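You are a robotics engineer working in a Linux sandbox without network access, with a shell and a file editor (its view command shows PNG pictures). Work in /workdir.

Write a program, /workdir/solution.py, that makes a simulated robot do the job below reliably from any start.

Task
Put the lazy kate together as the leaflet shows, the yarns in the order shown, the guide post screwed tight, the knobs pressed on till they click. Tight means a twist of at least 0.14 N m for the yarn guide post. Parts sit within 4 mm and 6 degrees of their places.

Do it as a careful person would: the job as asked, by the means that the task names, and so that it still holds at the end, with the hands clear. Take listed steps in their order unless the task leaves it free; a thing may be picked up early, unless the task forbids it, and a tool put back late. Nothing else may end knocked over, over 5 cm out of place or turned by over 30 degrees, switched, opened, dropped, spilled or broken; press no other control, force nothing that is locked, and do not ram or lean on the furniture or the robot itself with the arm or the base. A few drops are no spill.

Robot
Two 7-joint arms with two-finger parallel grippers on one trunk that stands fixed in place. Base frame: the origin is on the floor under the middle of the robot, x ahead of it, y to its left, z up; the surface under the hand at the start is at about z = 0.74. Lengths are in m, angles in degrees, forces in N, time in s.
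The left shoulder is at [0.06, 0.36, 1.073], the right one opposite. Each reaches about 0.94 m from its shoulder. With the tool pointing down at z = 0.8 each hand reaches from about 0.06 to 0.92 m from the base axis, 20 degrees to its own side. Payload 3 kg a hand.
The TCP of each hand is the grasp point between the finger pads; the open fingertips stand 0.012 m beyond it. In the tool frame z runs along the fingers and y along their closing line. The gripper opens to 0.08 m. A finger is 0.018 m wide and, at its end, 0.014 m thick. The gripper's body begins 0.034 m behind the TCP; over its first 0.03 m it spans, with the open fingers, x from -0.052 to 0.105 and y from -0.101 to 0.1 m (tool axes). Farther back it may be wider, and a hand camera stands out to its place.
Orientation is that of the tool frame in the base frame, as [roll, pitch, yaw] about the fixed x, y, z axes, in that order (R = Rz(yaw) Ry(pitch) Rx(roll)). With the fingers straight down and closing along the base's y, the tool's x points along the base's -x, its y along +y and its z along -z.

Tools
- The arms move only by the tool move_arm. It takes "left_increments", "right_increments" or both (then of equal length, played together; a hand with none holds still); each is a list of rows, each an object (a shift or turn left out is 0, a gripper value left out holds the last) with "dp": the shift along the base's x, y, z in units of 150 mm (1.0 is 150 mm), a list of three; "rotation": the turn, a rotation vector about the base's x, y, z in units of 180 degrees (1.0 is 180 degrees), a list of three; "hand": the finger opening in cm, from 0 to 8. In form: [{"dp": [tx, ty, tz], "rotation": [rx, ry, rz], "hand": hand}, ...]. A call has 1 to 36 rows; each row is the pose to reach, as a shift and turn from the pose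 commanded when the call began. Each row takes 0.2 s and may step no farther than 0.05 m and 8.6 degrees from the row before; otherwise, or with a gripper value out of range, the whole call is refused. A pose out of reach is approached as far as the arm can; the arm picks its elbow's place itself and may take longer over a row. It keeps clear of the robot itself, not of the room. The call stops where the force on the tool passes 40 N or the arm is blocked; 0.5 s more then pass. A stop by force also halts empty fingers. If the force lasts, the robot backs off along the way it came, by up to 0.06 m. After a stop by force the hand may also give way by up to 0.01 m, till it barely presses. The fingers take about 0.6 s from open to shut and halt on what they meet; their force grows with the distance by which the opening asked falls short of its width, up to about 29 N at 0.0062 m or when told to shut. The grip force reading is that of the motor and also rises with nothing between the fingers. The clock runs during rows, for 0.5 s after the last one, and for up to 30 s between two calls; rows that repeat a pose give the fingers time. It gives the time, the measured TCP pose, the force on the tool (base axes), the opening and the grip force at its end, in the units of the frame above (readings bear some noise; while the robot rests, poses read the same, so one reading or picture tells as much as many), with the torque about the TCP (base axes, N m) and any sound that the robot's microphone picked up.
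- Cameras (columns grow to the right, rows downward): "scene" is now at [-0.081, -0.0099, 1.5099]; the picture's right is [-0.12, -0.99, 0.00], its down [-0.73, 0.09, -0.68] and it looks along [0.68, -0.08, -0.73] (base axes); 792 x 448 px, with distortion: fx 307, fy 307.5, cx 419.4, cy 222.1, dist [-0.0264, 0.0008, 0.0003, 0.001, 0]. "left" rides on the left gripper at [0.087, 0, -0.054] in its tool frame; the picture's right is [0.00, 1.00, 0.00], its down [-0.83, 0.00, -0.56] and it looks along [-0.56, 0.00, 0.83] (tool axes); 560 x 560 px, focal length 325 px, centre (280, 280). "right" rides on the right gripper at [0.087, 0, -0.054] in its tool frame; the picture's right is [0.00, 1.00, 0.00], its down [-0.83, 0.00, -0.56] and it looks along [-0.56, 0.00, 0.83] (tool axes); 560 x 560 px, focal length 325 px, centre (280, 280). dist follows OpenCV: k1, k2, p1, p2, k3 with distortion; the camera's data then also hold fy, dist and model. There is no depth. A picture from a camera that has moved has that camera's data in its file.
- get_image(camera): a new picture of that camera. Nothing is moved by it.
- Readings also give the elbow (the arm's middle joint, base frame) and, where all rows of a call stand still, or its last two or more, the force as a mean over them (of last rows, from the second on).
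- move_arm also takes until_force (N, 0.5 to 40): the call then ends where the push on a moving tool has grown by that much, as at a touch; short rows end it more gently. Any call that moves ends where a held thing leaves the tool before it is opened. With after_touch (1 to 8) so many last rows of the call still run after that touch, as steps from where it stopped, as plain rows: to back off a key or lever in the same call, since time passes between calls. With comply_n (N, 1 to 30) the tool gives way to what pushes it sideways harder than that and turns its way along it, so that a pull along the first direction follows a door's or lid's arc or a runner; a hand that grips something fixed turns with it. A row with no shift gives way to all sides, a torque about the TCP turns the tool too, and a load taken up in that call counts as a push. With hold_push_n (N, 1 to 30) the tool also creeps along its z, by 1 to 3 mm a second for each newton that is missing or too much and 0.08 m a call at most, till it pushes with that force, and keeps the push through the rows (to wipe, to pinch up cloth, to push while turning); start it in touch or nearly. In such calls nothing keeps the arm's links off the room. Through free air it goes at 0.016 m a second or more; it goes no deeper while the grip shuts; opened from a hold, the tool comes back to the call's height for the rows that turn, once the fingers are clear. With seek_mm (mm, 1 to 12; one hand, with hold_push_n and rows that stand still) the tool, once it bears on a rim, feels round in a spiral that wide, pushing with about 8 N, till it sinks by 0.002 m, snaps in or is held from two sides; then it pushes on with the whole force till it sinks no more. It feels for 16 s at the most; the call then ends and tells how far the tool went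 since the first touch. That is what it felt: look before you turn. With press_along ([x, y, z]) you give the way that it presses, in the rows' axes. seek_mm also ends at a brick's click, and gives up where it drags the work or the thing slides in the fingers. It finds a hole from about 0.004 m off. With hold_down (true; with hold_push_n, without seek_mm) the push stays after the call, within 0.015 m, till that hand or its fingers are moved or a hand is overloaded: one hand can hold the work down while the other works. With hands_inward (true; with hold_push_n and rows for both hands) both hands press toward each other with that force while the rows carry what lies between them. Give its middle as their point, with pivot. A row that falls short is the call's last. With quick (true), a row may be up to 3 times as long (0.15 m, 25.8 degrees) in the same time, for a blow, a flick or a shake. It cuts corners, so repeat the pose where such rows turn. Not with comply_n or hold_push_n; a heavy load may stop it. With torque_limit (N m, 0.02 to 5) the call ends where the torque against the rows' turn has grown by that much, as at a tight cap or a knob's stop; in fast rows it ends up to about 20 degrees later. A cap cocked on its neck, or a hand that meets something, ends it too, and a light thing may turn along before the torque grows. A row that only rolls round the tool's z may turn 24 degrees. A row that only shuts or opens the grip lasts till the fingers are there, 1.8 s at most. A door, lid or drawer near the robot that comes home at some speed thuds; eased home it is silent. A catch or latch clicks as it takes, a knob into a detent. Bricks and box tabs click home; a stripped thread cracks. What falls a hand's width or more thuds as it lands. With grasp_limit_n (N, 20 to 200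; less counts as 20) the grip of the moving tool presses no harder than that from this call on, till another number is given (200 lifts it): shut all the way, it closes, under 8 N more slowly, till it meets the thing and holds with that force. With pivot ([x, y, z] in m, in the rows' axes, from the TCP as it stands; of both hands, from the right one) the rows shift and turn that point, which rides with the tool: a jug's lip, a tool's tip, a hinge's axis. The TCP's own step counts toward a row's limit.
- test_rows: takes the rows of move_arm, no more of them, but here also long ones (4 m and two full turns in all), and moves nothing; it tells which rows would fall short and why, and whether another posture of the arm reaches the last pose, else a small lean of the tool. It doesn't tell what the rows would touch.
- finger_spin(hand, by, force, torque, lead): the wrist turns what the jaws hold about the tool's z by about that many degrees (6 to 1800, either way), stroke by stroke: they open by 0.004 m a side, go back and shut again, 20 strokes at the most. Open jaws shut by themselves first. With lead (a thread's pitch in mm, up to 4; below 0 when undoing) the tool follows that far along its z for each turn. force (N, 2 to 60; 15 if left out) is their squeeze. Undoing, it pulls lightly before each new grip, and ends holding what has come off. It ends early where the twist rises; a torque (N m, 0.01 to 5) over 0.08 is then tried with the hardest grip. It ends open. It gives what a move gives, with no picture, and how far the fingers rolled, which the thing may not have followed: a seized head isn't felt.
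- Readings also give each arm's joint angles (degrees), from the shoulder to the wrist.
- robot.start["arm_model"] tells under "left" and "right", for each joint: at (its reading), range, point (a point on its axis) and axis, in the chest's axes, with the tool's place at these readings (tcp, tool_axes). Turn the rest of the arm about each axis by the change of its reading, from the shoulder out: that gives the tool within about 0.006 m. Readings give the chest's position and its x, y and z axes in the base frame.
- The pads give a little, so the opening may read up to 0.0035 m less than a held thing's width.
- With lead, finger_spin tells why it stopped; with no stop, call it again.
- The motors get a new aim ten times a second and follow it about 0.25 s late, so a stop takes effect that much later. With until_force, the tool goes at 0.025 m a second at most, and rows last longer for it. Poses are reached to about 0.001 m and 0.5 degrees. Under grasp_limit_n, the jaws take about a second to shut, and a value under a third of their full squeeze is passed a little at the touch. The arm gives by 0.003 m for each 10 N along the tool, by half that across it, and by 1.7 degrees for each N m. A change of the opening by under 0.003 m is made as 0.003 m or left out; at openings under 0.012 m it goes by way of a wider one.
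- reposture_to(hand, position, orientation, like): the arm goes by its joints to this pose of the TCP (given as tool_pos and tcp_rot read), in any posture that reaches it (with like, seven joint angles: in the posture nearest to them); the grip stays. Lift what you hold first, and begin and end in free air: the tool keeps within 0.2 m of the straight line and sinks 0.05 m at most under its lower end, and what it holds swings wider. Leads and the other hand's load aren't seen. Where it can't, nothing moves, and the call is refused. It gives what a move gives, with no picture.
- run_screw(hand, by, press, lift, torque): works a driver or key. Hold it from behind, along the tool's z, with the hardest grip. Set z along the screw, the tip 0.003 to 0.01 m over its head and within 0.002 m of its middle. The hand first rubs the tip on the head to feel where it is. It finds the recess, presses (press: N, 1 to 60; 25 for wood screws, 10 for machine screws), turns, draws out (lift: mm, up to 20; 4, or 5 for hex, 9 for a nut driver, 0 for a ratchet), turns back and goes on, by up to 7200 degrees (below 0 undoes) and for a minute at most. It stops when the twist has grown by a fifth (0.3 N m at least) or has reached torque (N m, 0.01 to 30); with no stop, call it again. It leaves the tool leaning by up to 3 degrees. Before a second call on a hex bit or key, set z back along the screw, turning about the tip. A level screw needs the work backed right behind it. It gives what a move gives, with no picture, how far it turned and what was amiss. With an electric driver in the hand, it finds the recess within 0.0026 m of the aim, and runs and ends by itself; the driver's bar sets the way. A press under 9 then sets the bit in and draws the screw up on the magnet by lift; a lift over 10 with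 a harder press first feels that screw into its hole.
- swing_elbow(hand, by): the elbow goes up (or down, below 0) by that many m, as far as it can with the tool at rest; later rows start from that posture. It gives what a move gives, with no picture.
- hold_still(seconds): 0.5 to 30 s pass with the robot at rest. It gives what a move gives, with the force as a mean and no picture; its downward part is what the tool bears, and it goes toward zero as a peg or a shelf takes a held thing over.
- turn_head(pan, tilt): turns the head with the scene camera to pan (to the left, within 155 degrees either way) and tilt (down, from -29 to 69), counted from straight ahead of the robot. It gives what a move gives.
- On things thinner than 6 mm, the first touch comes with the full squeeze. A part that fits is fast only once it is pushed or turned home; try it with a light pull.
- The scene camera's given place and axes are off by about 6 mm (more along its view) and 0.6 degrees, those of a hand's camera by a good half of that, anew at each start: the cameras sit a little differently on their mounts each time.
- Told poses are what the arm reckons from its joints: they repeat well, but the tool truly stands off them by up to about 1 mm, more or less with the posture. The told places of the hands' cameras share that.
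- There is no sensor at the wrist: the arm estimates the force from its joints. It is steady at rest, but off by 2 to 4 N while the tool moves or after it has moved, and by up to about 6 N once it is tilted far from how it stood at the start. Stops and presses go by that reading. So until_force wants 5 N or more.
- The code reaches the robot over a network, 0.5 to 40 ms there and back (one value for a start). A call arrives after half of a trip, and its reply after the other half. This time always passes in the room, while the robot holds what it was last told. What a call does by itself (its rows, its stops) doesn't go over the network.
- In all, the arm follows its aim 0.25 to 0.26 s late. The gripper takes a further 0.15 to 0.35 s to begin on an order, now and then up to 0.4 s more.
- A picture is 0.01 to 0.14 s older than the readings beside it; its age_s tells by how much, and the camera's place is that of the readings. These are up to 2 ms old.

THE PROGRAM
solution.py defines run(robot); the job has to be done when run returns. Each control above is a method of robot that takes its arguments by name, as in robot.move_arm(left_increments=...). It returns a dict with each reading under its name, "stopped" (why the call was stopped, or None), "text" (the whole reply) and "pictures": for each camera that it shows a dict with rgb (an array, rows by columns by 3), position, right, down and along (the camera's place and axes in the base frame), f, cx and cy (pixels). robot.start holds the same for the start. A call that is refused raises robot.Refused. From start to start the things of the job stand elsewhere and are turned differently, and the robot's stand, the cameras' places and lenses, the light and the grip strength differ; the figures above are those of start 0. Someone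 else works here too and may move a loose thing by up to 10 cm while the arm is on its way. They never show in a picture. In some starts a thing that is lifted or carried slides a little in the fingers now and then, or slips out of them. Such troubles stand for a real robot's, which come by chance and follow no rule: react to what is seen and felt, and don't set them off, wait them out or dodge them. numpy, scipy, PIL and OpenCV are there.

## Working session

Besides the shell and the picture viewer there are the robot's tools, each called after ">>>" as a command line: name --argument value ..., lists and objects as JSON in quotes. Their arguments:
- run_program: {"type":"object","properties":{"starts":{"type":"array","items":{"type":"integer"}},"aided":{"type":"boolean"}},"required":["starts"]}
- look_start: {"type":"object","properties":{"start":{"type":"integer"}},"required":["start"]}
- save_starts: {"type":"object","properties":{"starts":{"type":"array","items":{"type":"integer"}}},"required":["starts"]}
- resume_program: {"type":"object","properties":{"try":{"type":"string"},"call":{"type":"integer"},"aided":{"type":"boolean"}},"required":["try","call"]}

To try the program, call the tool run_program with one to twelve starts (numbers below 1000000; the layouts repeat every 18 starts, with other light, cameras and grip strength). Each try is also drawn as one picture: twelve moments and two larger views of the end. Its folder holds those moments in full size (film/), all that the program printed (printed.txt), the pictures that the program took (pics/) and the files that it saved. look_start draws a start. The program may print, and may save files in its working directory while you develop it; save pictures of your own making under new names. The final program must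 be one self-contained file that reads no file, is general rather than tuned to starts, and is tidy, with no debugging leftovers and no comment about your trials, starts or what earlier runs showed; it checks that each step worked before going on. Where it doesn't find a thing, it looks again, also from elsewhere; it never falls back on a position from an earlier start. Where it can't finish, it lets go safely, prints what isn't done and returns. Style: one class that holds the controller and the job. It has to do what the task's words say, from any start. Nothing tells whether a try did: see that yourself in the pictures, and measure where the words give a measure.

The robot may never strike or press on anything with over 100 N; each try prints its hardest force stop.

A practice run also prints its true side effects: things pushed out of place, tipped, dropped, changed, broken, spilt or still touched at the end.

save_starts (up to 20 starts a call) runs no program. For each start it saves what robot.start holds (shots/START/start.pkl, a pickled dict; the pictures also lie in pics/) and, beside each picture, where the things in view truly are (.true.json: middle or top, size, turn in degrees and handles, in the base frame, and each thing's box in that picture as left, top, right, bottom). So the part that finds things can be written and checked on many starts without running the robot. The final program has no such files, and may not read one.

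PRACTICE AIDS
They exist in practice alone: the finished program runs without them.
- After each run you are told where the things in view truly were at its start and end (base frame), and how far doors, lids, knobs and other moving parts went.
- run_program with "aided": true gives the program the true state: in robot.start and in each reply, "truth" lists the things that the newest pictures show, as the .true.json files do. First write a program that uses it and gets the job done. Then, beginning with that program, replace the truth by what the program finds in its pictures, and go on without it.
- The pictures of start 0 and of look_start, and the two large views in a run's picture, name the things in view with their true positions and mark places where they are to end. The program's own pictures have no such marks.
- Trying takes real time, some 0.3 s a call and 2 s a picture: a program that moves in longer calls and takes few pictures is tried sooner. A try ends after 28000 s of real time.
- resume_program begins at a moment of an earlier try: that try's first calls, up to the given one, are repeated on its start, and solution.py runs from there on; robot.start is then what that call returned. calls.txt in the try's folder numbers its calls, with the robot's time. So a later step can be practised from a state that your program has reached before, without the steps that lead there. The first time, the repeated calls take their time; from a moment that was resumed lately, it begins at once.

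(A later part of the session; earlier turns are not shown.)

```bash
cd /workdir && ls && ls dev src runs | head -150 && wc -l src/*.py && cat dev/build.sh && cat dev/c1.py && cat dev/debug.py
```

```text
dev
pics
runs
shots
solution.py
src
start0
dev:
base.py
build.sh
c1.py
cal.py
crop.py
d1.txt
d2.txt
debug.py
dry.py
e1.py
e10.py
e11.py
e12.py
e13.py
e2.py
e3.py
e4.py
e5.py
e6.py
e7.py
e8.py
e9.py
heldfiles.pk
insp.py
k1.py
k2.py
k3.py
k4.py
k5.py
k6.py
k7.py
lay.py
lg.sh
lib.py
m0.png
m1.png
m2.png
mo.py
mont.py
o.png
o2.png
ortho.py
show.py
src_013
sub.py
sur.py
t1.py
t10.py
t2.py
t3.py
t4.py
t5.out
t5.py
t6.py
t6_0.pk
t6_1.pk
t6b.py
t7.py
t7_0.out
t7_1.out
t8.out
t8.py
t9.py
t_cal.py
t_cal2.py
t_fit.py
t_flat.py
t_plan.py
t_prof.py
t_scan.py

runs:
002_start6
003_start6
004_start6
005_start6
006_start6
007_start6
008_start6
009_start6
010_start0
010_start1
010_start11
010_start12
010_start13
010_start14
010_start16
010_start2
010_start3
010_start5
010_start6
010_start9
011_start12
012_start12
013_start108
013_start109
013_start110
013_start111
013_start113
013_start114
013_start115
013_start117
013_start119
013_start121
013_start123
013_start124
014_start10
014_start4
014_start8
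015_start10
015_start17
015_start4
015_start8

src:
a_head.py
b_geom.py
c_view.py
d_find.py
e_plan.py
f_job.py
  111 src/a_head.py
  223 src/b_geom.py
  156 src/c_view.py
  372 src/d_find.py
  407 src/e_plan.py
  622 src/f_job.py
 1891 total
#!/bin/sh
cd /workdir; if [ "$1" = final ]; then cat src/*.py > solution.py; else cat src/*.py dev/debug.py $1 > solution.py; fi; python3 -c "import ast;ast.parse(open('solution.py').read())"; wc -l solution.py
CHAOS={'spindle':3}; UPTO=4


# ======== dev only
import pickle, time, traceback
def _r(v,n=1): return np.round(np.asarray(v,float),n).tolist()
TN={'guide post':'guide post','spindle':'spindle','cork pad':'cork','bobbin':'bobbin','knob':'knob'}
def install(A,save=True):
    A.n=0; A.truth=[]; A.known={}; A.inhand=''; A.clock=0; A.t0=time.time()
    def log(*a): print(f'[{A.clock:.0f}|{A.n}]',*a)
    A.log=log
    def err(shape,p,R=None):
        c=[t for t in A.truth if TN[shape.name] in t['name']]
        if not c: return ''
        t=min(c,key=lambda t:np.linalg.norm(np.array(t['centre'])-p)); q=p+(R[:,2]*0.010 if shape is POST and R is not None else 0)
        return f"err{_r((q-t['centre'])*1000)} T{t['tilt']}"
    def ds(p): return f"{p.shape.name} {_r(p.p,4)} ax{_r(p.R[:,2],2)} s{getattr(p,'score',0):.2f}/{getattr(p,'colour',0):.2f} y{p.yarn} {err(p.shape,p.p,p.R)}"
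    def wrap(name,after=None,before=None):
        f=getattr(A,name)
        def g(*a,**k):
            if before: before(*a,**k)
            r=f(*a,**k)
            if after: after(r,*a,**k)
            return r
        setattr(A,name,g)
    def wrapg(name,after):
        f=globals()[name]; f=getattr(f,'orig',f)
        def g(*a,**k):
            r=f(*a,**k); after(r,*a,**k); return r
        g.orig=f; globals()[name]=g
    def rd(reply):
        A.clock=reply.get('clock',A.clock)
        if reply.get('truth') and reply.get('pictures'):
            t=reply['truth']; A.truth=t.get('things',t) if isinstance(t,dict) else t
            H=A.holder()
            for x in A.truth:
                c=np.array(x['centre'])
                if H and TN[H.held.shape.name] in x['name'] and np.linalg.norm(c-H.tool.p)<.055 and np.linalg.norm(c-compose(H.tool,H.held).p)<.04:
                    A.inhand=f"TRUE{_r(to_local(H.tool,c)*1000)} T{x['tilt']}"; continue
                K=A.known.setdefault(x['name'],[])
                if not any(np.linalg.norm(c-k)<.003 for k in K):
                    if len(K)>=(3 if any(w in x['name'] for w in('spindle','cork','knob')) else 1) and not (A.base and any(np.linalg.norm(c-to_world(A.base,s.middle))<.017 and TN[s.shape.name] in x['name'] for s in A.filled())):
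                        log('  TRUTH moved',x['name'],x['centre'],'T',x['tilt'],'yaw',x['yaw'])
                    K.append(c)
        if reply.get('pictures'): A.pic=reply['pictures']
        ex=[l[:170] for l in reply['text'].split('\n') if l.startswith(('heard','stopped')) or 'seek' in l or 'rolled' in l or 'sank' in l]
        if ex or reply.get('stopped'):
            h=[h for h in A.hands if not h.parked][0]
            log('   !',[e[:110] for e in ex] or str(reply.get('stopped'))[:150],_r(h.tool.p,4),'F',_r(h.force),'gap',h.gap)
    wrap('take_readings',lambda r,reply:rd(reply))
    def sv(v,hand):
        A.n+=1; v.n=A.n
        if save:
            pic=dict(A.pic[hand.name]); pic['rgb']=cv2.imencode('.jpg',np.ascontiguousarray(pic['rgb']),[1,97,cv2.IMWRITE_JPEG_SAMPLING_FACTOR,cv2.IMWRITE_JPEG_SAMPLING_FACTOR_444])[1]
            pk=lambda p:p and dict(shape=p.shape.name,p=p.p,R=p.R,yarn=p.yarn)
            pr=lambda p:p and (p.p,p.R)
            pickle.dump(dict(pic=pic,mount=hand.mount,white=hand.white,tool=pr(hand.tool),gap=hand.gap,hand=hand.name,held=pk(hand.held),truth=A.truth,base=pr(A.base),board=pr(A.board),leaflet=pr(A.leaflet),parts=[pk(p) for p in A.scene().parts] if A.base else [],yarns=A.yarns),open(f'v{A.n:03d}.pk','wb'))
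    wrap('look',sv)
    wrap('find_base',lambda r,h:log('base',_r(A.base.p,4),f'{heading(A.base.R[:,0]):.1f} s{A.base.score:.2f}'))
    wrapg('calibrate',lambda r,v,*a:log('cal',len(v),_r(r[0]*1000),_r(r[1].p,4),f'rms {r[2]:.2f}'))
    wrap('find_board',lambda r,h:log('board',_r(A.board.p,4),_r(heading(A.board.R[:,0]))))
    wrap('read_leaflet',lambda r,h:log('leaflet',_r(A.leaflet.p,3),_r(A.yarns,2)))
    wrapg('spot_parts',lambda r,*a:[log('  spot',ds(p)) for p in r])
    wrapg('refit_part',lambda r,p,v,*a:log('  refit',len(v),ds(r[0]),f'lead {r[1]:.2f}'))
    wrap('inspect',lambda r,h,p:r.shape is BOBBIN and log('  yarn',r.yarn))
    def fh(r,held,views):
        w=compose(views[-1].tool,r); d=turn_between(held,r)
        log('  held',f's{r.score:.2f}',_r(r.p*1000),'d',_r((r.p-held.p)*1000),f'slant {slant_of(r):.1f} (was {slant_of(held):.1f}) roll {np.degrees(r.R[1,2]):.1f}',err(r.shape,w.p,w.R),A.inhand)
    wrapg('fit_held',fh)
    wrapg('fit_tip',lambda r,v,b,s:log('  tip',_r((r[0]-to_world(b,s.mouth))*1000),f's{r[1]:.2f}'))
    def ff(r,v,e,s,g):
        if g<0.002: log('  base',_r((r.p-s.p)*1000),f'{heading(r.R[:,0]):.2f} s{r.score:.2f} n{r.count}')
    wrapg('fit_flat',ff)
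    def lw(r,h,w,step,f): log('  lower: left',_r((h.tool.p-w[-1].p)*1000),'F',_r(h.force),'att',_r(angles_of(h,h.tool),0),h.name,f'el{elbow_lean(h):.0f}')
    wrap('lower',lw)
    wrap('reachable',lambda r,h,w:r or log('  unreachable',h.name,[(_r(x.p,3),_r(angles_of(h,x),0)) for x in w[-2:]]))
    wrap('pick_up',lambda r,h,p,s:log('PICKED',p.shape.name,h.name,'gap',h.gap))
    wrap('set_down',lambda r,h,p:log('SET DOWN',ds(A.loose[-1])))
    wrap('press',lambda r,h,m:log('  pressed',A.fastened,_r(h.tool.p,4),_r(h.force)))
    wrap('examine',lambda r,h,s:log('  exam',r and (ds(r),_r((to_local(A.base,r.p)-s.middle)*1000))))
    wrap('tighten',lambda r,h,p:log('  tightened',A.fastened))
    def cl(r,c,**k):
        if c=='swing_elbow':
            h=[h for h in A.hands if h.name==k['hand']][0]; log('  elbow',h.name,f'{A.lean:.0f}->{elbow_lean(h):.0f}',_r(h.elbow,2),r[h.name+'_joint angles'],r['stopped'])
    def clb(c,**k):
        if c=='swing_elbow': A.lean=elbow_lean([h for h in A.hands if h.name==k['hand']][0])
    wrap('call',cl,clb)
    wrap('secure',lambda r,s:s.shape is POST and log('  post truth',[(t['centre'],t['yaw']) for t in A.truth if 'post' in t['name']]))
    wrap('lose_part',None,lambda h:log('LOST',h.held.shape.name,_r(h.tool.p,3),'gap',h.gap))
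    wrapg('fit_eyelet',lambda r,p,v:None)
def chaos(A,plan,seed):
    rng=np.random.default_rng(seed); go=A.go; st=dict(armed=False)
    pu=A.pick_up
    def pick(h,p,s):
        pu(h,p,s); st['armed']=plan.get(p.shape.name,0)>0 and (s.name,) not in st
        if st['armed']: st[(s.name,)]=1
    def g(hand,wps,step,gap=None):
        if hand.held and st['armed'] and step==CARRY_STEP:
            st['armed']=False; plan[hand.held.shape.name]-=1
            path=path_through(hand,wps,step); path=path[:max(1,int(len(path)*rng.uniform(.15,1)))]
            for i in range(0,len(path),20): A.play(hand,rows_for(hand,path[i:i+20]))
            A.log('CHAOS drop',hand.held.shape.name,_r(hand.tool.p,3))
            A.grip(hand,hand.held.shape.width+.008); A.robot.hold_still(seconds=1)
            if hand.held.shape is SPINDLE and rng.random()<.8: A.play(hand,rows_for(hand,[shifted(hand.tool,UP*.025*k) for k in(1,2)]))
            A.grip(hand,0)
        go(hand,wps,step,gap)
    A.go=g; A.pick_up=pick
CHAOS={}; UPTO=13
def run(robot):
    A=KateAssembler(robot); install(A); del SEATS[UPTO:]
    if CHAOS: chaos(A,dict(CHAOS),int(abs(robot.start['right_tool_pos'][0])*1e4))
    lines=[]; pr=print; last=['']
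    def p2(*a,**k):
        s=' '.join(map(str,a)); pr(*a,**k)
        if s.startswith(('Setback','Giving','Not done','The lazy','The hands')) and s!=last[0]: lines.append(f'{A.clock:.0f}:'+s[:70].replace('Setback: ','')); last[0]=s
    globals()['print']=p2
    try: A.assemble()
    except Exception: traceback.print_exc(file=__import__('sys').stdout); lines.append(traceback.format_exc()[-300:])
    globals()['print']=pr
    print('\n'*2600); print('; '.join(lines)[-900:])
    print('clock',A.clock,'pics',A.n,'real',round(time.time()-A.t0))
```

```bash
cd /workdir && cat src/a_head.py src/b_geom.py src/c_view.py
```

```text
"""Assemble a lazy kate: guide post, spindles, cork pads, yarn bobbins and end knobs.

Each hand camera is calibrated on the brass bushes of the base. All loose parts are solids of
revolution, and are measured by fitting their outlines to the edges in the pictures, on the table
as well as in the fingers. Lengths are in m and angles in degrees unless a name says otherwise.
"""
from itertools import combinations, islice, product
from types import SimpleNamespace as Record

import cv2
import numpy as np
from scipy.ndimage import maximum_filter
from scipy.optimize import least_squares
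from scipy.spatial.transform import Rotation

MM = 0.001
UP = np.array([0.0, 0.0, 1.0])
TABLE_Z = 0.74

# ---------------------------------------------------------------------------- the kit
# Base, board and leaflet have their origins in the middle of their faces. x leads away from the
# stud, away from the robot and up the page; y leads to the left.
BASE_HALF = np.array([70.0, 150.0]) * MM
BASE_HEIGHT = 29.5 * MM
BUSHES = np.array([[22.0, 95.0, 0.0], [22.0, 0.0, 0.0], [22.0, -95.0, 0.0]]) * MM
BUSH_RADIUS = 9 * MM
BUSH_DEPTH = 22 * MM
STUD = np.array([-48.0, 0.0, 0.0]) * MM
BOARD_HALF = np.array([155.0, 400.0]) * MM
BOARD_HEIGHT = 8 * MM
RACK_HALF = np.array([18.0, 80.0]) * MM
RACK_SLOTS = np.array([[90.0, 215.0, 26.0], [90.0, 270.0, 26.0], [90.0, 325.0, 26.0]]) * MM
LEAFLET_HALF = np.array([150.0, 210.0]) * MM
LEAFLET_SLOPE = 60.0
LEAFLET_YARNS = np.array([[-66.0, -29.0, 0.0], [-71.0, -52.5, 0.0], [-76.0, -76.0, 0.0]]) * MM
EYELET = Record(height=65.5 * MM, radius=7.8 * MM, wire=1.3 * MM)
THREAD_OVERRUN = 14.0       # how far past whole turns the post goes, from its first thread to tight


def solid(name, profile, length, width, grip, **facts):
    """A kind of part, from the (radius, height) corners of its outline, listed from its foot.

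    length is from foot to top, width is what the fingers span, and grip is the height at which
    they take it from the top and from the side; all are given in mm. rests are the ways its axis
    may point at rest. tone is its colour (see tone_at) on the (radius, height) rings in skin.
    crease is the least bend of its outline that shows as an edge, and slant is how far from its
    axis the fingers may point while it is put in its place. sure is the score of an outline from
    which on it is hardly ever mistaken.
    """
    corners = np.array(profile, float) * MM
    run = np.roll(corners, -1, axis=0) - corners
    normals = np.c_[run[:, 1], -run[:, 0]] / np.linalg.norm(run, axis=1)[:, None]
    cell = 0.25 * MM
    size = np.ceil(corners.max(axis=0) / cell).astype(int) + 1
    section = np.zeros((size[1], size[0]), np.uint8)
    cv2.fillPoly(section, [np.round(corners / cell).astype(np.int32)], 1)
    return Record(name=name, corners=corners, normals=normals, section=section, cell=cell,
                  radius=corners[:, 0].max(), height=corners[:, 1].max(), length=length * MM,
                  width=width * MM, grip=np.array(grip) * MM, **facts)


def leaning(lean, step, span=360):
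    """Directions that lean so far from the vertical, in steps round the compass."""
    a, b = np.radians(lean), np.radians(np.arange(0, span, step))
    return list(np.c_[np.sin(a) * np.cos(b), np.sin(a) * np.sin(b), np.full(len(b), np.cos(a))])


POST = solid("guide post",
             [(3, 0), (13.8, 0), (13.8, 7.8), (9.2, 13.8), (9.2, 19.6), (13, 25.6), (13, 49.8),
              (8.4, 55), (0, 55), (0, 12), (3, 12)],
             length=55, width=26, grip=(44, 37), count=1, reversible=False, slant=12, crease=60,
             rests=[UP] + leaning(90, 12), sure=0.57, tone=(0.21, 0.36),
             skin=[(14.3, 4), (9.7, 17), (13.5, 30), (13.5, 45), (7, 55.5)])
SPINDLE = solid("spindle",
                [(0, 0), (4, 0), (5, 1), (5, 115), (3.4, 116), (2.7, 116), (2.7, 122.5),
                 (3.6, 124.6), (2.2, 127), (0, 127)],
                length=127, width=10, grip=(100, 85), count=3, reversible=False, slant=85,
                crease=60, rests=[UP], sure=0.36, tone=None, skin=[])
PAD = solid("cork pad", [(5.6, 0), (20.8, 0), (20.8, 7.5), (5.6, 7.5)],
            length=9, width=42, grip=(13, 9), count=3, reversible=True, slant=32, crease=60,
            rests=[UP] + leaning(18, 90), sure=0.48, tone=(0.28, 0.41),
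            skin=[(14, -0.5), (14, 8)])
BOBBIN = solid("bobbin",
               [(5.5, 0), (28, 0), (28, 7.3), (23.9, 7.3), (23.9, 70.4), (28, 70.4), (28, 77.7),
                (5.5, 77.7)],
               length=80, width=56, grip=(73, 75), count=3, reversible=True, slant=32, crease=60,
               rests=[UP] + leaning(13, 90) + leaning(90, 12, 180), sure=0.42, tone=(0.20, 0.34),
               skin=[(17, -0.5), (28.5, 3.6), (28.5, 74), (17, 78.2)])
KNOB = solid("knob",
             [(4, 0), (8.9, 0), (12.2, 2.8), (12.2, 13.8), (10.75, 18), (8.4, 20.5), (4.4, 22.2),
              (0, 22.2), (0, 13), (4, 13)],
             length=22.3, width=24.5, grip=(13.5, 10.5), count=3, reversible=False, slant=32,
             crease=30, rests=[UP, -UP] + leaning(90, 45), sure=0.44, tone=(0.25, 0.84),
             skin=[(7, -0.5), (12.7, 8), (7, 21.7)])


def seat(shape, name, index, place, foot, mouth, entry):
    """A part's place on the base.

    foot is the height in mm of its foot there, mouth that at which its foot meets the stud, bush
    or spindle, and entry is how far past the mouth it is sure to be on its way home.
    """
    return Record(shape=shape, name=name, index=index, entry=entry * MM, travel=(mouth - foot) * MM,
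                  middle=place + UP * (foot * MM + shape.length / 2), mouth=place + UP * mouth * MM)


SEATS = [seat(POST, "guide post", None, STUD, 0, 14, 6)] + [
    seat(shape, f"{side} {shape.name}", index, BUSHES[index], *heights)
    for shape, heights in ((SPINDLE, (-22, 0, 8)), (PAD, (0, 105, 18)), (BOBBIN, (9, 105, 30)),
                           (KNOB, (94, 105, 3)))
    for index, side in ((2, "right"), (1, "middle"), (0, "left"))]


# ---------------------------------------------------------------------------- geometry
def unit(v):
    return v / np.maximum(np.linalg.norm(v, axis=-1, keepdims=True), 1e-12)


def turn(axis, degrees):
    """The rotation about the x, y or z axis."""
    i = "xyz".index(axis)
    j, k = (i + 1) % 3, (i + 2) % 3
    axes = np.eye(3)
    axes[j, j] = axes[k, k] = np.cos(np.radians(degrees))
    axes[k, j], axes[j, k] = np.sin(np.radians(degrees)), -np.sin(np.radians(degrees))
    return axes


def turn_between(a, b):
    """The rotation vector in degrees that takes the axes of pose a to those of pose b."""
    return Rotation.from_matrix(b.R @ a.R.T).as_rotvec(degrees=True)


def angle_between(a, b):
    return np.degrees(np.arccos(np.clip(unit(a) @ unit(b), -1.0, 1.0)))


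def turn_onto(a, b):
    """The shortest rotation that takes direction a to direction b."""
    about = np.cross(a, b)
    if np.linalg.norm(about) < 1e-9:
        about = np.cross(a, [0.6, 0.8, 0.0] if abs(a[2]) > 0.5 else UP)
    return Rotation.from_rotvec(unit(about) * angle_between(a, b), degrees=True).as_matrix()


def heading(v):
    return np.degrees(np.arctan2(v[1], v[0]))


def pose(position, axes=None):
    return Record(p=np.array(position, float), R=np.eye(3) if axes is None else np.array(axes))


def to_world(frame, points):
    return frame.p + np.asarray(points) @ frame.R.T


def to_local(frame, points):
    return (np.asarray(points) - frame.p) @ frame.R


def compose(frame, inner):
    return pose(to_world(frame, inner.p), frame.R @ inner.R)


def relative(frame, outer):
    return pose(to_local(frame, outer.p), frame.R.T @ outer.R)


def shifted(frame, by):
    return pose(frame.p + by, frame.R)


def placed(shape, frame, yarn=None, **facts):
    """A part of some kind at a pose; the pose is that of its middle, with z along its axis."""
    return Record(shape=shape, p=frame.p, R=frame.R, yarn=yarn, **facts)


def circle(radius, height, count):
    """Points of a level circle about the z axis, and its tangents there."""
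    a = np.arange(count) * 2 * np.pi / count
    return (np.c_[radius * np.cos(a), radius * np.sin(a), np.full(count, height)],
            np.c_[-np.sin(a), np.cos(a), np.zeros(count)])


def segment(a, b, spacing):
    """Points along a straight edge, and its tangents there."""
    a, b = np.asarray(a, float), np.asarray(b, float)
    count = max(1, round(np.linalg.norm(b - a) / spacing))
    return a + np.outer((np.arange(count) + 0.5) / count, b - a), np.tile(unit(b - a), (count, 1))


def rectangle(half, spacing):
    corners = np.array([[1, 1, 0], [-1, 1, 0], [-1, -1, 0], [1, -1, 0]]) * np.r_[half, 0.0]
    return joined([segment(corners[i - 1], corners[i], spacing) for i in range(4)])


def joined(edges):
    return np.vstack([e[0] for e in edges]), np.vstack([e[1] for e in edges])


def moved(edges, by):
    return edges[0] + by, edges[1]


def base_edges(spacing):
    rings = [moved(circle(BUSH_RADIUS, 0.0, round(0.2 / spacing)), bush) for bush in BUSHES]
    return joined(rings + [moved(rectangle(BASE_HALF, spacing), -0.7 * MM * UP)])


def board_edges(spacing):
    return joined([rectangle(BOARD_HALF, spacing),
                   moved(rectangle(RACK_HALF, spacing / 2), RACK_SLOTS[1])])


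def leaflet_edges(spacing):
    rules = [((-0.14, y, 0), (0.122, y, 0)) for y in (-0.1, 0.0, 0.1)]
    rules += [((x, -0.2, 0), (x, 0.2, 0)) for x in (-0.009, 0.122)]
    return joined([rectangle(LEAFLET_HALF, spacing)] + [segment(*r, 2 * spacing) for r in rules])


def inside(shape, points):
    """Which points, given from the middle of a solid, lie within it."""
    r = np.round(np.hypot(points[..., 0], points[..., 1]) / shape.cell).astype(int)
    h = np.round((points[..., 2] + shape.height / 2) / shape.cell).astype(int)
    rows, columns = shape.section.shape
    return (h >= 0) & (h < rows) & (r < columns) & (shape.section[h % rows, r % columns] > 0)


def unhidden(shape, points, eye):
    """Which points on a solid are not hidden from the eye by the solid itself."""
    steps = np.arange(1.5 * MM, max(shape.height, 2 * shape.radius), 1.5 * MM)
    rays = points[:, None] + unit(eye - points)[:, None] * steps[:, None]
    return ~inside(shape, rays).any(axis=1)


def outline(shape, eye, spacing=2 * MM):
    """The silhouette and the sharp rims of a solid as seen from the eye, all from its middle.

    A spindle looks alike all along, so its ends are given more points than its sides.
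    """
    spacing, on_sides = (spacing / 3, 1.5 * spacing) if shape is SPINDLE else (spacing, spacing)
    corners = shape.corners - [0.0, shape.height / 2]
    distance, bearing = np.hypot(eye[0], eye[1]), np.arctan2(eye[1], eye[0])
    points, tangents, outward = [], [], []
    for i, (r, h) in enumerate(corners):
        before, after = shape.normals[i - 1], shape.normals[i]
        if r > 0:
            ring, along = circle(r, h, max(12, round(2 * np.pi * r / spacing)))
            radial = ring * [1, 1, 0] / r
            sight = np.c_[((eye - ring) * radial).sum(axis=1), np.full(len(ring), eye[2] - h)]
            faces = np.c_[sight @ before > 0, sight @ after > 0]
            convex = before[0] * after[1] - before[1] * after[0] > 0
            sharp = before @ after < np.cos(np.radians(shape.crease))
            keep = (faces.all(axis=1) & sharp) | (faces.any(axis=1) & ~faces.all(axis=1) & convex)
            mean = unit(before + after)
            points.append(ring[keep])
            tangents.append(along[keep])
            outward.append((radial * mean[0] + UP * mean[1])[keep])
        r2, h2 = corners[(i + 1) % len(corners)]
        if after[0] > 0.05 and r + r2 > 0:
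            cosine = (r - after[1] * (eye[2] - h) / after[0]) / max(distance, 1e-9)
            for side in (-1, 1) if abs(cosine) < 1 else ():
                a = bearing + side * np.arccos(cosine)
                radial = np.array([np.cos(a), np.sin(a), 0.0])
                line, along = segment(radial * r + UP * h, radial * r2 + UP * h2,
                                      on_sides if h2 - h > 20 * MM else spacing)
                points.append(line)
                tangents.append(along)
                outward.append(np.tile(radial * after[0] + UP * after[1], (len(line), 1)))
    points, tangents, outward = np.vstack(points), np.vstack(tangents), np.vstack(outward)
    keep = unhidden(shape, points + outward * 0.5 * MM, eye)
    return points[keep], tangents[keep]


def facing(shape, rings, eye):
    """Points on these (radius, height) rings of a solid, given in mm, that the eye sees well."""
    points = np.vstack([circle(r * MM, h * MM - shape.height / 2, 10)[0] for r, h in rings])
    sight = unit(eye - points)
    return points[unhidden(shape, points, eye) & inside(shape, points - 1.5 * MM * sight)]


def eyelet_outline(eye):
    """The silhouette of the post's eyelet, which lies in the post's plane y = 0."""
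    ring, along = (e @ turn("x", 90) for e in circle(EYELET.radius, 0.0, 32))
    ring = ring + UP * (EYELET.height - POST.length / 2)
    across = EYELET.wire * unit(np.cross(along, eye - ring))
    return joined([(ring + across, along), (ring - across, along)])


def surface(part):
    """Points spread over the outside of a part."""
    shape = part.shape
    heights = np.linspace(0.0, shape.height, int(shape.height / (6 * MM)) + 2)
    rows = shape.section[np.minimum(np.round(heights / shape.cell).astype(int), len(shape.section) - 1)]
    radii = (rows * np.arange(rows.shape[1])).max(axis=1) * shape.cell
    rings = [(r, (h / shape.height - 0.5) * shape.length) for r, h in zip(radii, heights)]
    if shape is POST:
        rings += [(r * MM, EYELET.height - shape.length / 2 + h * MM) for r, h in ((9, 0), (4, 9))]
    return to_world(part, np.vstack([circle(r, h, 6 + int(r / MM))[0] for r, h in rings]))


def drop_of(shape, axis):
    """How far a solid reaches below its middle when its axis points this way."""
    r, h = (shape.corners - [0.0, shape.height / 2]).T
    return np.max(r * np.hypot(axis[0], axis[1]) - h * axis[2] * shape.length / shape.height)


def floor_under(slabs, points):
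    """The height of the table, or of the highest of these (frame, half size) tops, under points."""
    floor = np.full(np.shape(points)[:-1], TABLE_Z)
    for frame, half in slabs:
        over = (np.abs(to_local(frame, points)[..., :2]) < half).all(axis=-1)
        floor = np.where(over, np.maximum(floor, frame.p[2]), floor)
    return floor


def hand_boxes(gap):
    """The hand as boxes (low corner, high corner) in the tool frame; the fingers come first."""
    g = gap / 2 / MM
    boxes = [[(-9, g, -9), (9, g + 15, 12)], [(-9, -g - 15, -9), (9, -g, 12)],
             [(-12, g + 7, -36), (12, g + 28, -6)], [(-12, -g - 28, -36), (12, -g - 7, -6)],
             [(-23, -102, -60), (23, 102, -34.5)],      # palm
             [(-32, -104, -110), (32, 104, -60)],       # body
             [(-53, -21, -81), (-23, 21, -42)],         # block on the body's back
             [(70, -18, -82), (108, 18, -47)],          # camera
             [(20, -10, -100), (80, 10, -62)],          # its bracket
             [(-75, -75, -150), (75, 75, -112)],        # flange and cable
             [(-60, -60, -290), (60, 60, -150)]]        # wrist
    return np.array(boxes) * MM


def box_corners(boxes):
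    return np.where(list(product((False, True), repeat=3)), boxes[:, 1:], boxes[:, :1])


# ---------------------------------------------------------------------------- pictures
def remounted(told, mount):
    """A camera's pose, corrected by a shift and a rotation vector in its own axes."""
    return pose(to_world(told, mount[:3]), told.R @ Rotation.from_rotvec(mount[3:]).as_matrix())


def make_view(picture, mount):
    """A picture with its camera, and its gradients of brightness and of colour."""
    u, _, vt = np.linalg.svd(np.c_[picture["right"], picture["down"], picture["along"]])
    told = pose(picture["position"], u @ vt)
    rgb = np.asarray(picture["rgb"], np.float32)
    smooth = cv2.GaussianBlur(rgb, (0, 0), 0.8)
    grey = smooth.mean(axis=2)
    logs = np.log(cv2.GaussianBlur(rgb, (0, 0), 1.1) + 12.0)
    channels = np.dstack([grey, logs[..., 0] - logs[..., 1], logs[..., 1] - logs[..., 2]])
    gain = np.dstack([1.0 / (cv2.GaussianBlur(grey, (0, 0), 4.0) + 20.0),
                      np.full_like(grey, 2.0), np.full_like(grey, 1.5)])
    gx, gy = (cv2.Sobel(channels, cv2.CV_32F, *d, ksize=3, scale=0.125) * gain
              for d in ((1, 0), (0, 1)))
    return Record(told=told, camera=remounted(told, mount), f=picture["f"], rgb=smooth,
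                  centre=np.array([picture["cx"], picture["cy"]]), gx=gx, gy=gy,
                  free=np.ones(grey.shape, np.float32), maps=None, white=np.zeros(2))


def project(view, points, camera=None):
    local = to_local(camera or view.camera, points)
    return local[..., :2] / np.maximum(local[..., 2:], 1e-4) * view.f + view.centre


def on_level(view, pixels, z):
    """The points at some height that show at these pixels."""
    rays = np.c_[(pixels - view.centre) / view.f, np.ones(len(pixels))] @ view.camera.R.T
    return view.camera.p + rays * (z - view.camera.p[2]) / np.minimum(rays[:, 2:], -1e-3)


def sample(image, pixels, outside=0.0):
    """Bilinear samples of an image at an array of pixels."""
    flat = pixels.reshape(-1, 2).astype(np.float32)
    padded = np.zeros((-(-max(len(flat), 1) // 1024) * 1024, 2), np.float32)
    padded[:len(flat)] = flat
    values = cv2.remap(image, padded.reshape(-1, 1024, 2), None, cv2.INTER_LINEAR,
                       borderValue=(outside,) * 4)
    return values.reshape(len(padded), -1)[:len(flat)].reshape(pixels.shape[:-1] + image.shape[2:])


def in_sight(view, points):
    """Which points fall within the picture and clear of the hand."""
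    return sample(view.free, project(view, points)) > 0.99


def image_edges(view, points, tangents):
    """Pixels and unit normals of edges in the picture."""
    pixels = project(view, points)
    along = unit(project(view, points + 0.2 * MM * tangents) - pixels)
    return pixels, np.stack([along[..., 1], -along[..., 0]], axis=-1)


def edge_strength(view, pixels, normals):
    """How well the picture shows an edge with these normals at these pixels, from 0 to 1."""
    gx, gy = sample(view.gx, pixels), sample(view.gy, pixels)
    across = ((gx * normals[..., :1] + gy * normals[..., 1:]) ** 2).sum(axis=-1)
    along = (gx * gx + gy * gy).sum(axis=-1) - across
    size = np.sqrt(np.maximum(across - 2.0 * along, 0.0))
    return size / (size + 0.035)


def fit_edges(edges_of, start, views, slack, reaches=(5.0, 3.0, 2.0, 1.5, 1.5), prior=None,
              floor=-np.inf):
    """Move a model until its edges lie on those of the pictures.

    edges_of(eye) gives the model's edges in its own frame. slack is how far it may be expected to
    be from the prior pose: along, then about, the columns of slack's frame (m and degrees).
    Edges lower than floor are taken as hidden.
    """
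    prior = prior or start
    now = pose(start.p, start.R)
    frame, spread = slack
    both = np.kron(np.eye(2), frame)
    stiffness = both @ np.diag(np.r_[spread[:3], np.radians(spread[3:])] ** -2.0) @ both.T
    for reach in reaches:
        rows, gaps, weights = [np.zeros((0, 6))], [np.zeros(0)], [np.zeros(0)]
        for view in views:
            points, tangents = edges_of(to_local(now, view.camera.p))
            points, tangents = to_world(now, points), tangents @ now.R.T
            seen = in_sight(view, points) & (points[:, 2] > floor)
            points, tangents = points[seen], tangents[seen]
            pixels, normals = image_edges(view, points, tangents)
            offsets = np.arange(-1.6 * reach - 0.5, 1.6 * reach + 0.6, 0.5)
            strength = edge_strength(view, pixels[:, None] + offsets[:, None] * normals[:, None],
                                     normals[:, None])
            left, middle, right = strength[:, :-2], strength[:, 1:-1], strength[:, 2:]
            merit = middle * np.exp(-0.5 * (offsets[1:-1] / reach) ** 2)
            merit[(middle < left) | (middle < right)] = 0.0
            best = (np.arange(len(points)), merit.argmax(axis=1))
            bend = np.maximum(2 * middle[best] - left[best] - right[best], 1e-6)
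            gaps.append(offsets[1:-1][best[1]]
                        + np.clip(0.25 * (right[best] - left[best]) / bend, -0.25, 0.25))
            weights.append(np.where(merit[best] > 0, middle[best], 0.0) ** 2)
            local = to_local(view.camera, points)
            pull = np.c_[normals, -(normals * local[:, :2]).sum(axis=1) / local[:, 2]]
            pull = pull @ view.camera.R.T * view.f / local[:, 2:]
            rows.append(np.c_[pull, np.cross(points - now.p, pull)])
        rows, gaps, weights = np.vstack(rows), np.concatenate(gaps), np.concatenate(weights)
        astray = np.r_[now.p - prior.p, Rotation.from_matrix(now.R @ prior.R.T).as_rotvec()]
        step = np.zeros(6)
        for scale in np.geomspace(reach, max(0.6, reach / 3), 4):
            trust = weights / (1 + ((gaps - rows @ step) / scale) ** 2) ** 2
            step = np.linalg.solve(rows.T * trust @ rows + stiffness,
                                   rows.T @ (trust * gaps) - stiffness @ astray)
        now = pose(now.p + step[:3], Rotation.from_rotvec(step[3:]).as_matrix() @ now.R)
    now.count = len(gaps)
    agreement = np.sqrt(weights) * np.exp(-0.5 * ((gaps - rows @ step) / 0.7) ** 2)
    now.score = agreement.sum() / max(len(gaps), 15)
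    return now


def level_grid(middle, half, z, cell):
    """A grid of points on a level plane: rows run along x, columns along y."""
    xs, ys = (np.arange(m - h, m + h, cell) for m, h in zip(middle[:2], half))
    return np.dstack(np.meshgrid(xs, ys, [z], indexing="ij"))


def peaks(score, floor, size, most):
    """Indices of the highest local maxima of a map."""
    found = np.argwhere((score == maximum_filter(score, size)) & (score > floor))
    return [tuple(i) for i in found[np.argsort(-score[tuple(found.T)])][:most]]


def calibrate(views, pixels, base):
    """The camera's correction and the base's pose that explain the bushes in several views."""
    def misses(x):
        bushes = to_world(pose(x[6:9], turn("z", x[9])), BUSHES)
        errors = [project(view, bushes, remounted(view.told, x[:6])) - seen
                  for view, seen in zip(views, pixels)]
        return np.r_[np.ravel(errors), 0.2 * x[:3] / (4 * MM), 0.2 * x[3:6] / np.radians(0.5)]

    start = np.r_[np.zeros(6), base.p, heading(base.R[:, 0])]
    fit = least_squares(misses, start, loss="soft_l1", f_scale=0.5, x_scale=[MM] * 9 + [1.0])
    return fit.x[:6], pose(fit.x[6:9], turn("z", fit.x[9])), np.sqrt(np.mean(fit.fun ** 2))


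def mask_out(view, points, margin=5):
    """Mark the picture of a convex thing as hidden."""
    hull = cv2.convexHull(np.clip(project(view, points), -5000, 5000).round().astype(np.int32))
    cv2.fillConvexPoly(view.free, hull, 0.0)
    cv2.polylines(view.free, [hull], True, 0.0, margin)


def hiding(view, parts):
    """A copy of a view in which these parts are marked as hidden."""
    view = Record(**{**vars(view), "free": view.free.copy()})
    for part in parts:
        mask_out(view, surface(part), 3)
    return view
```

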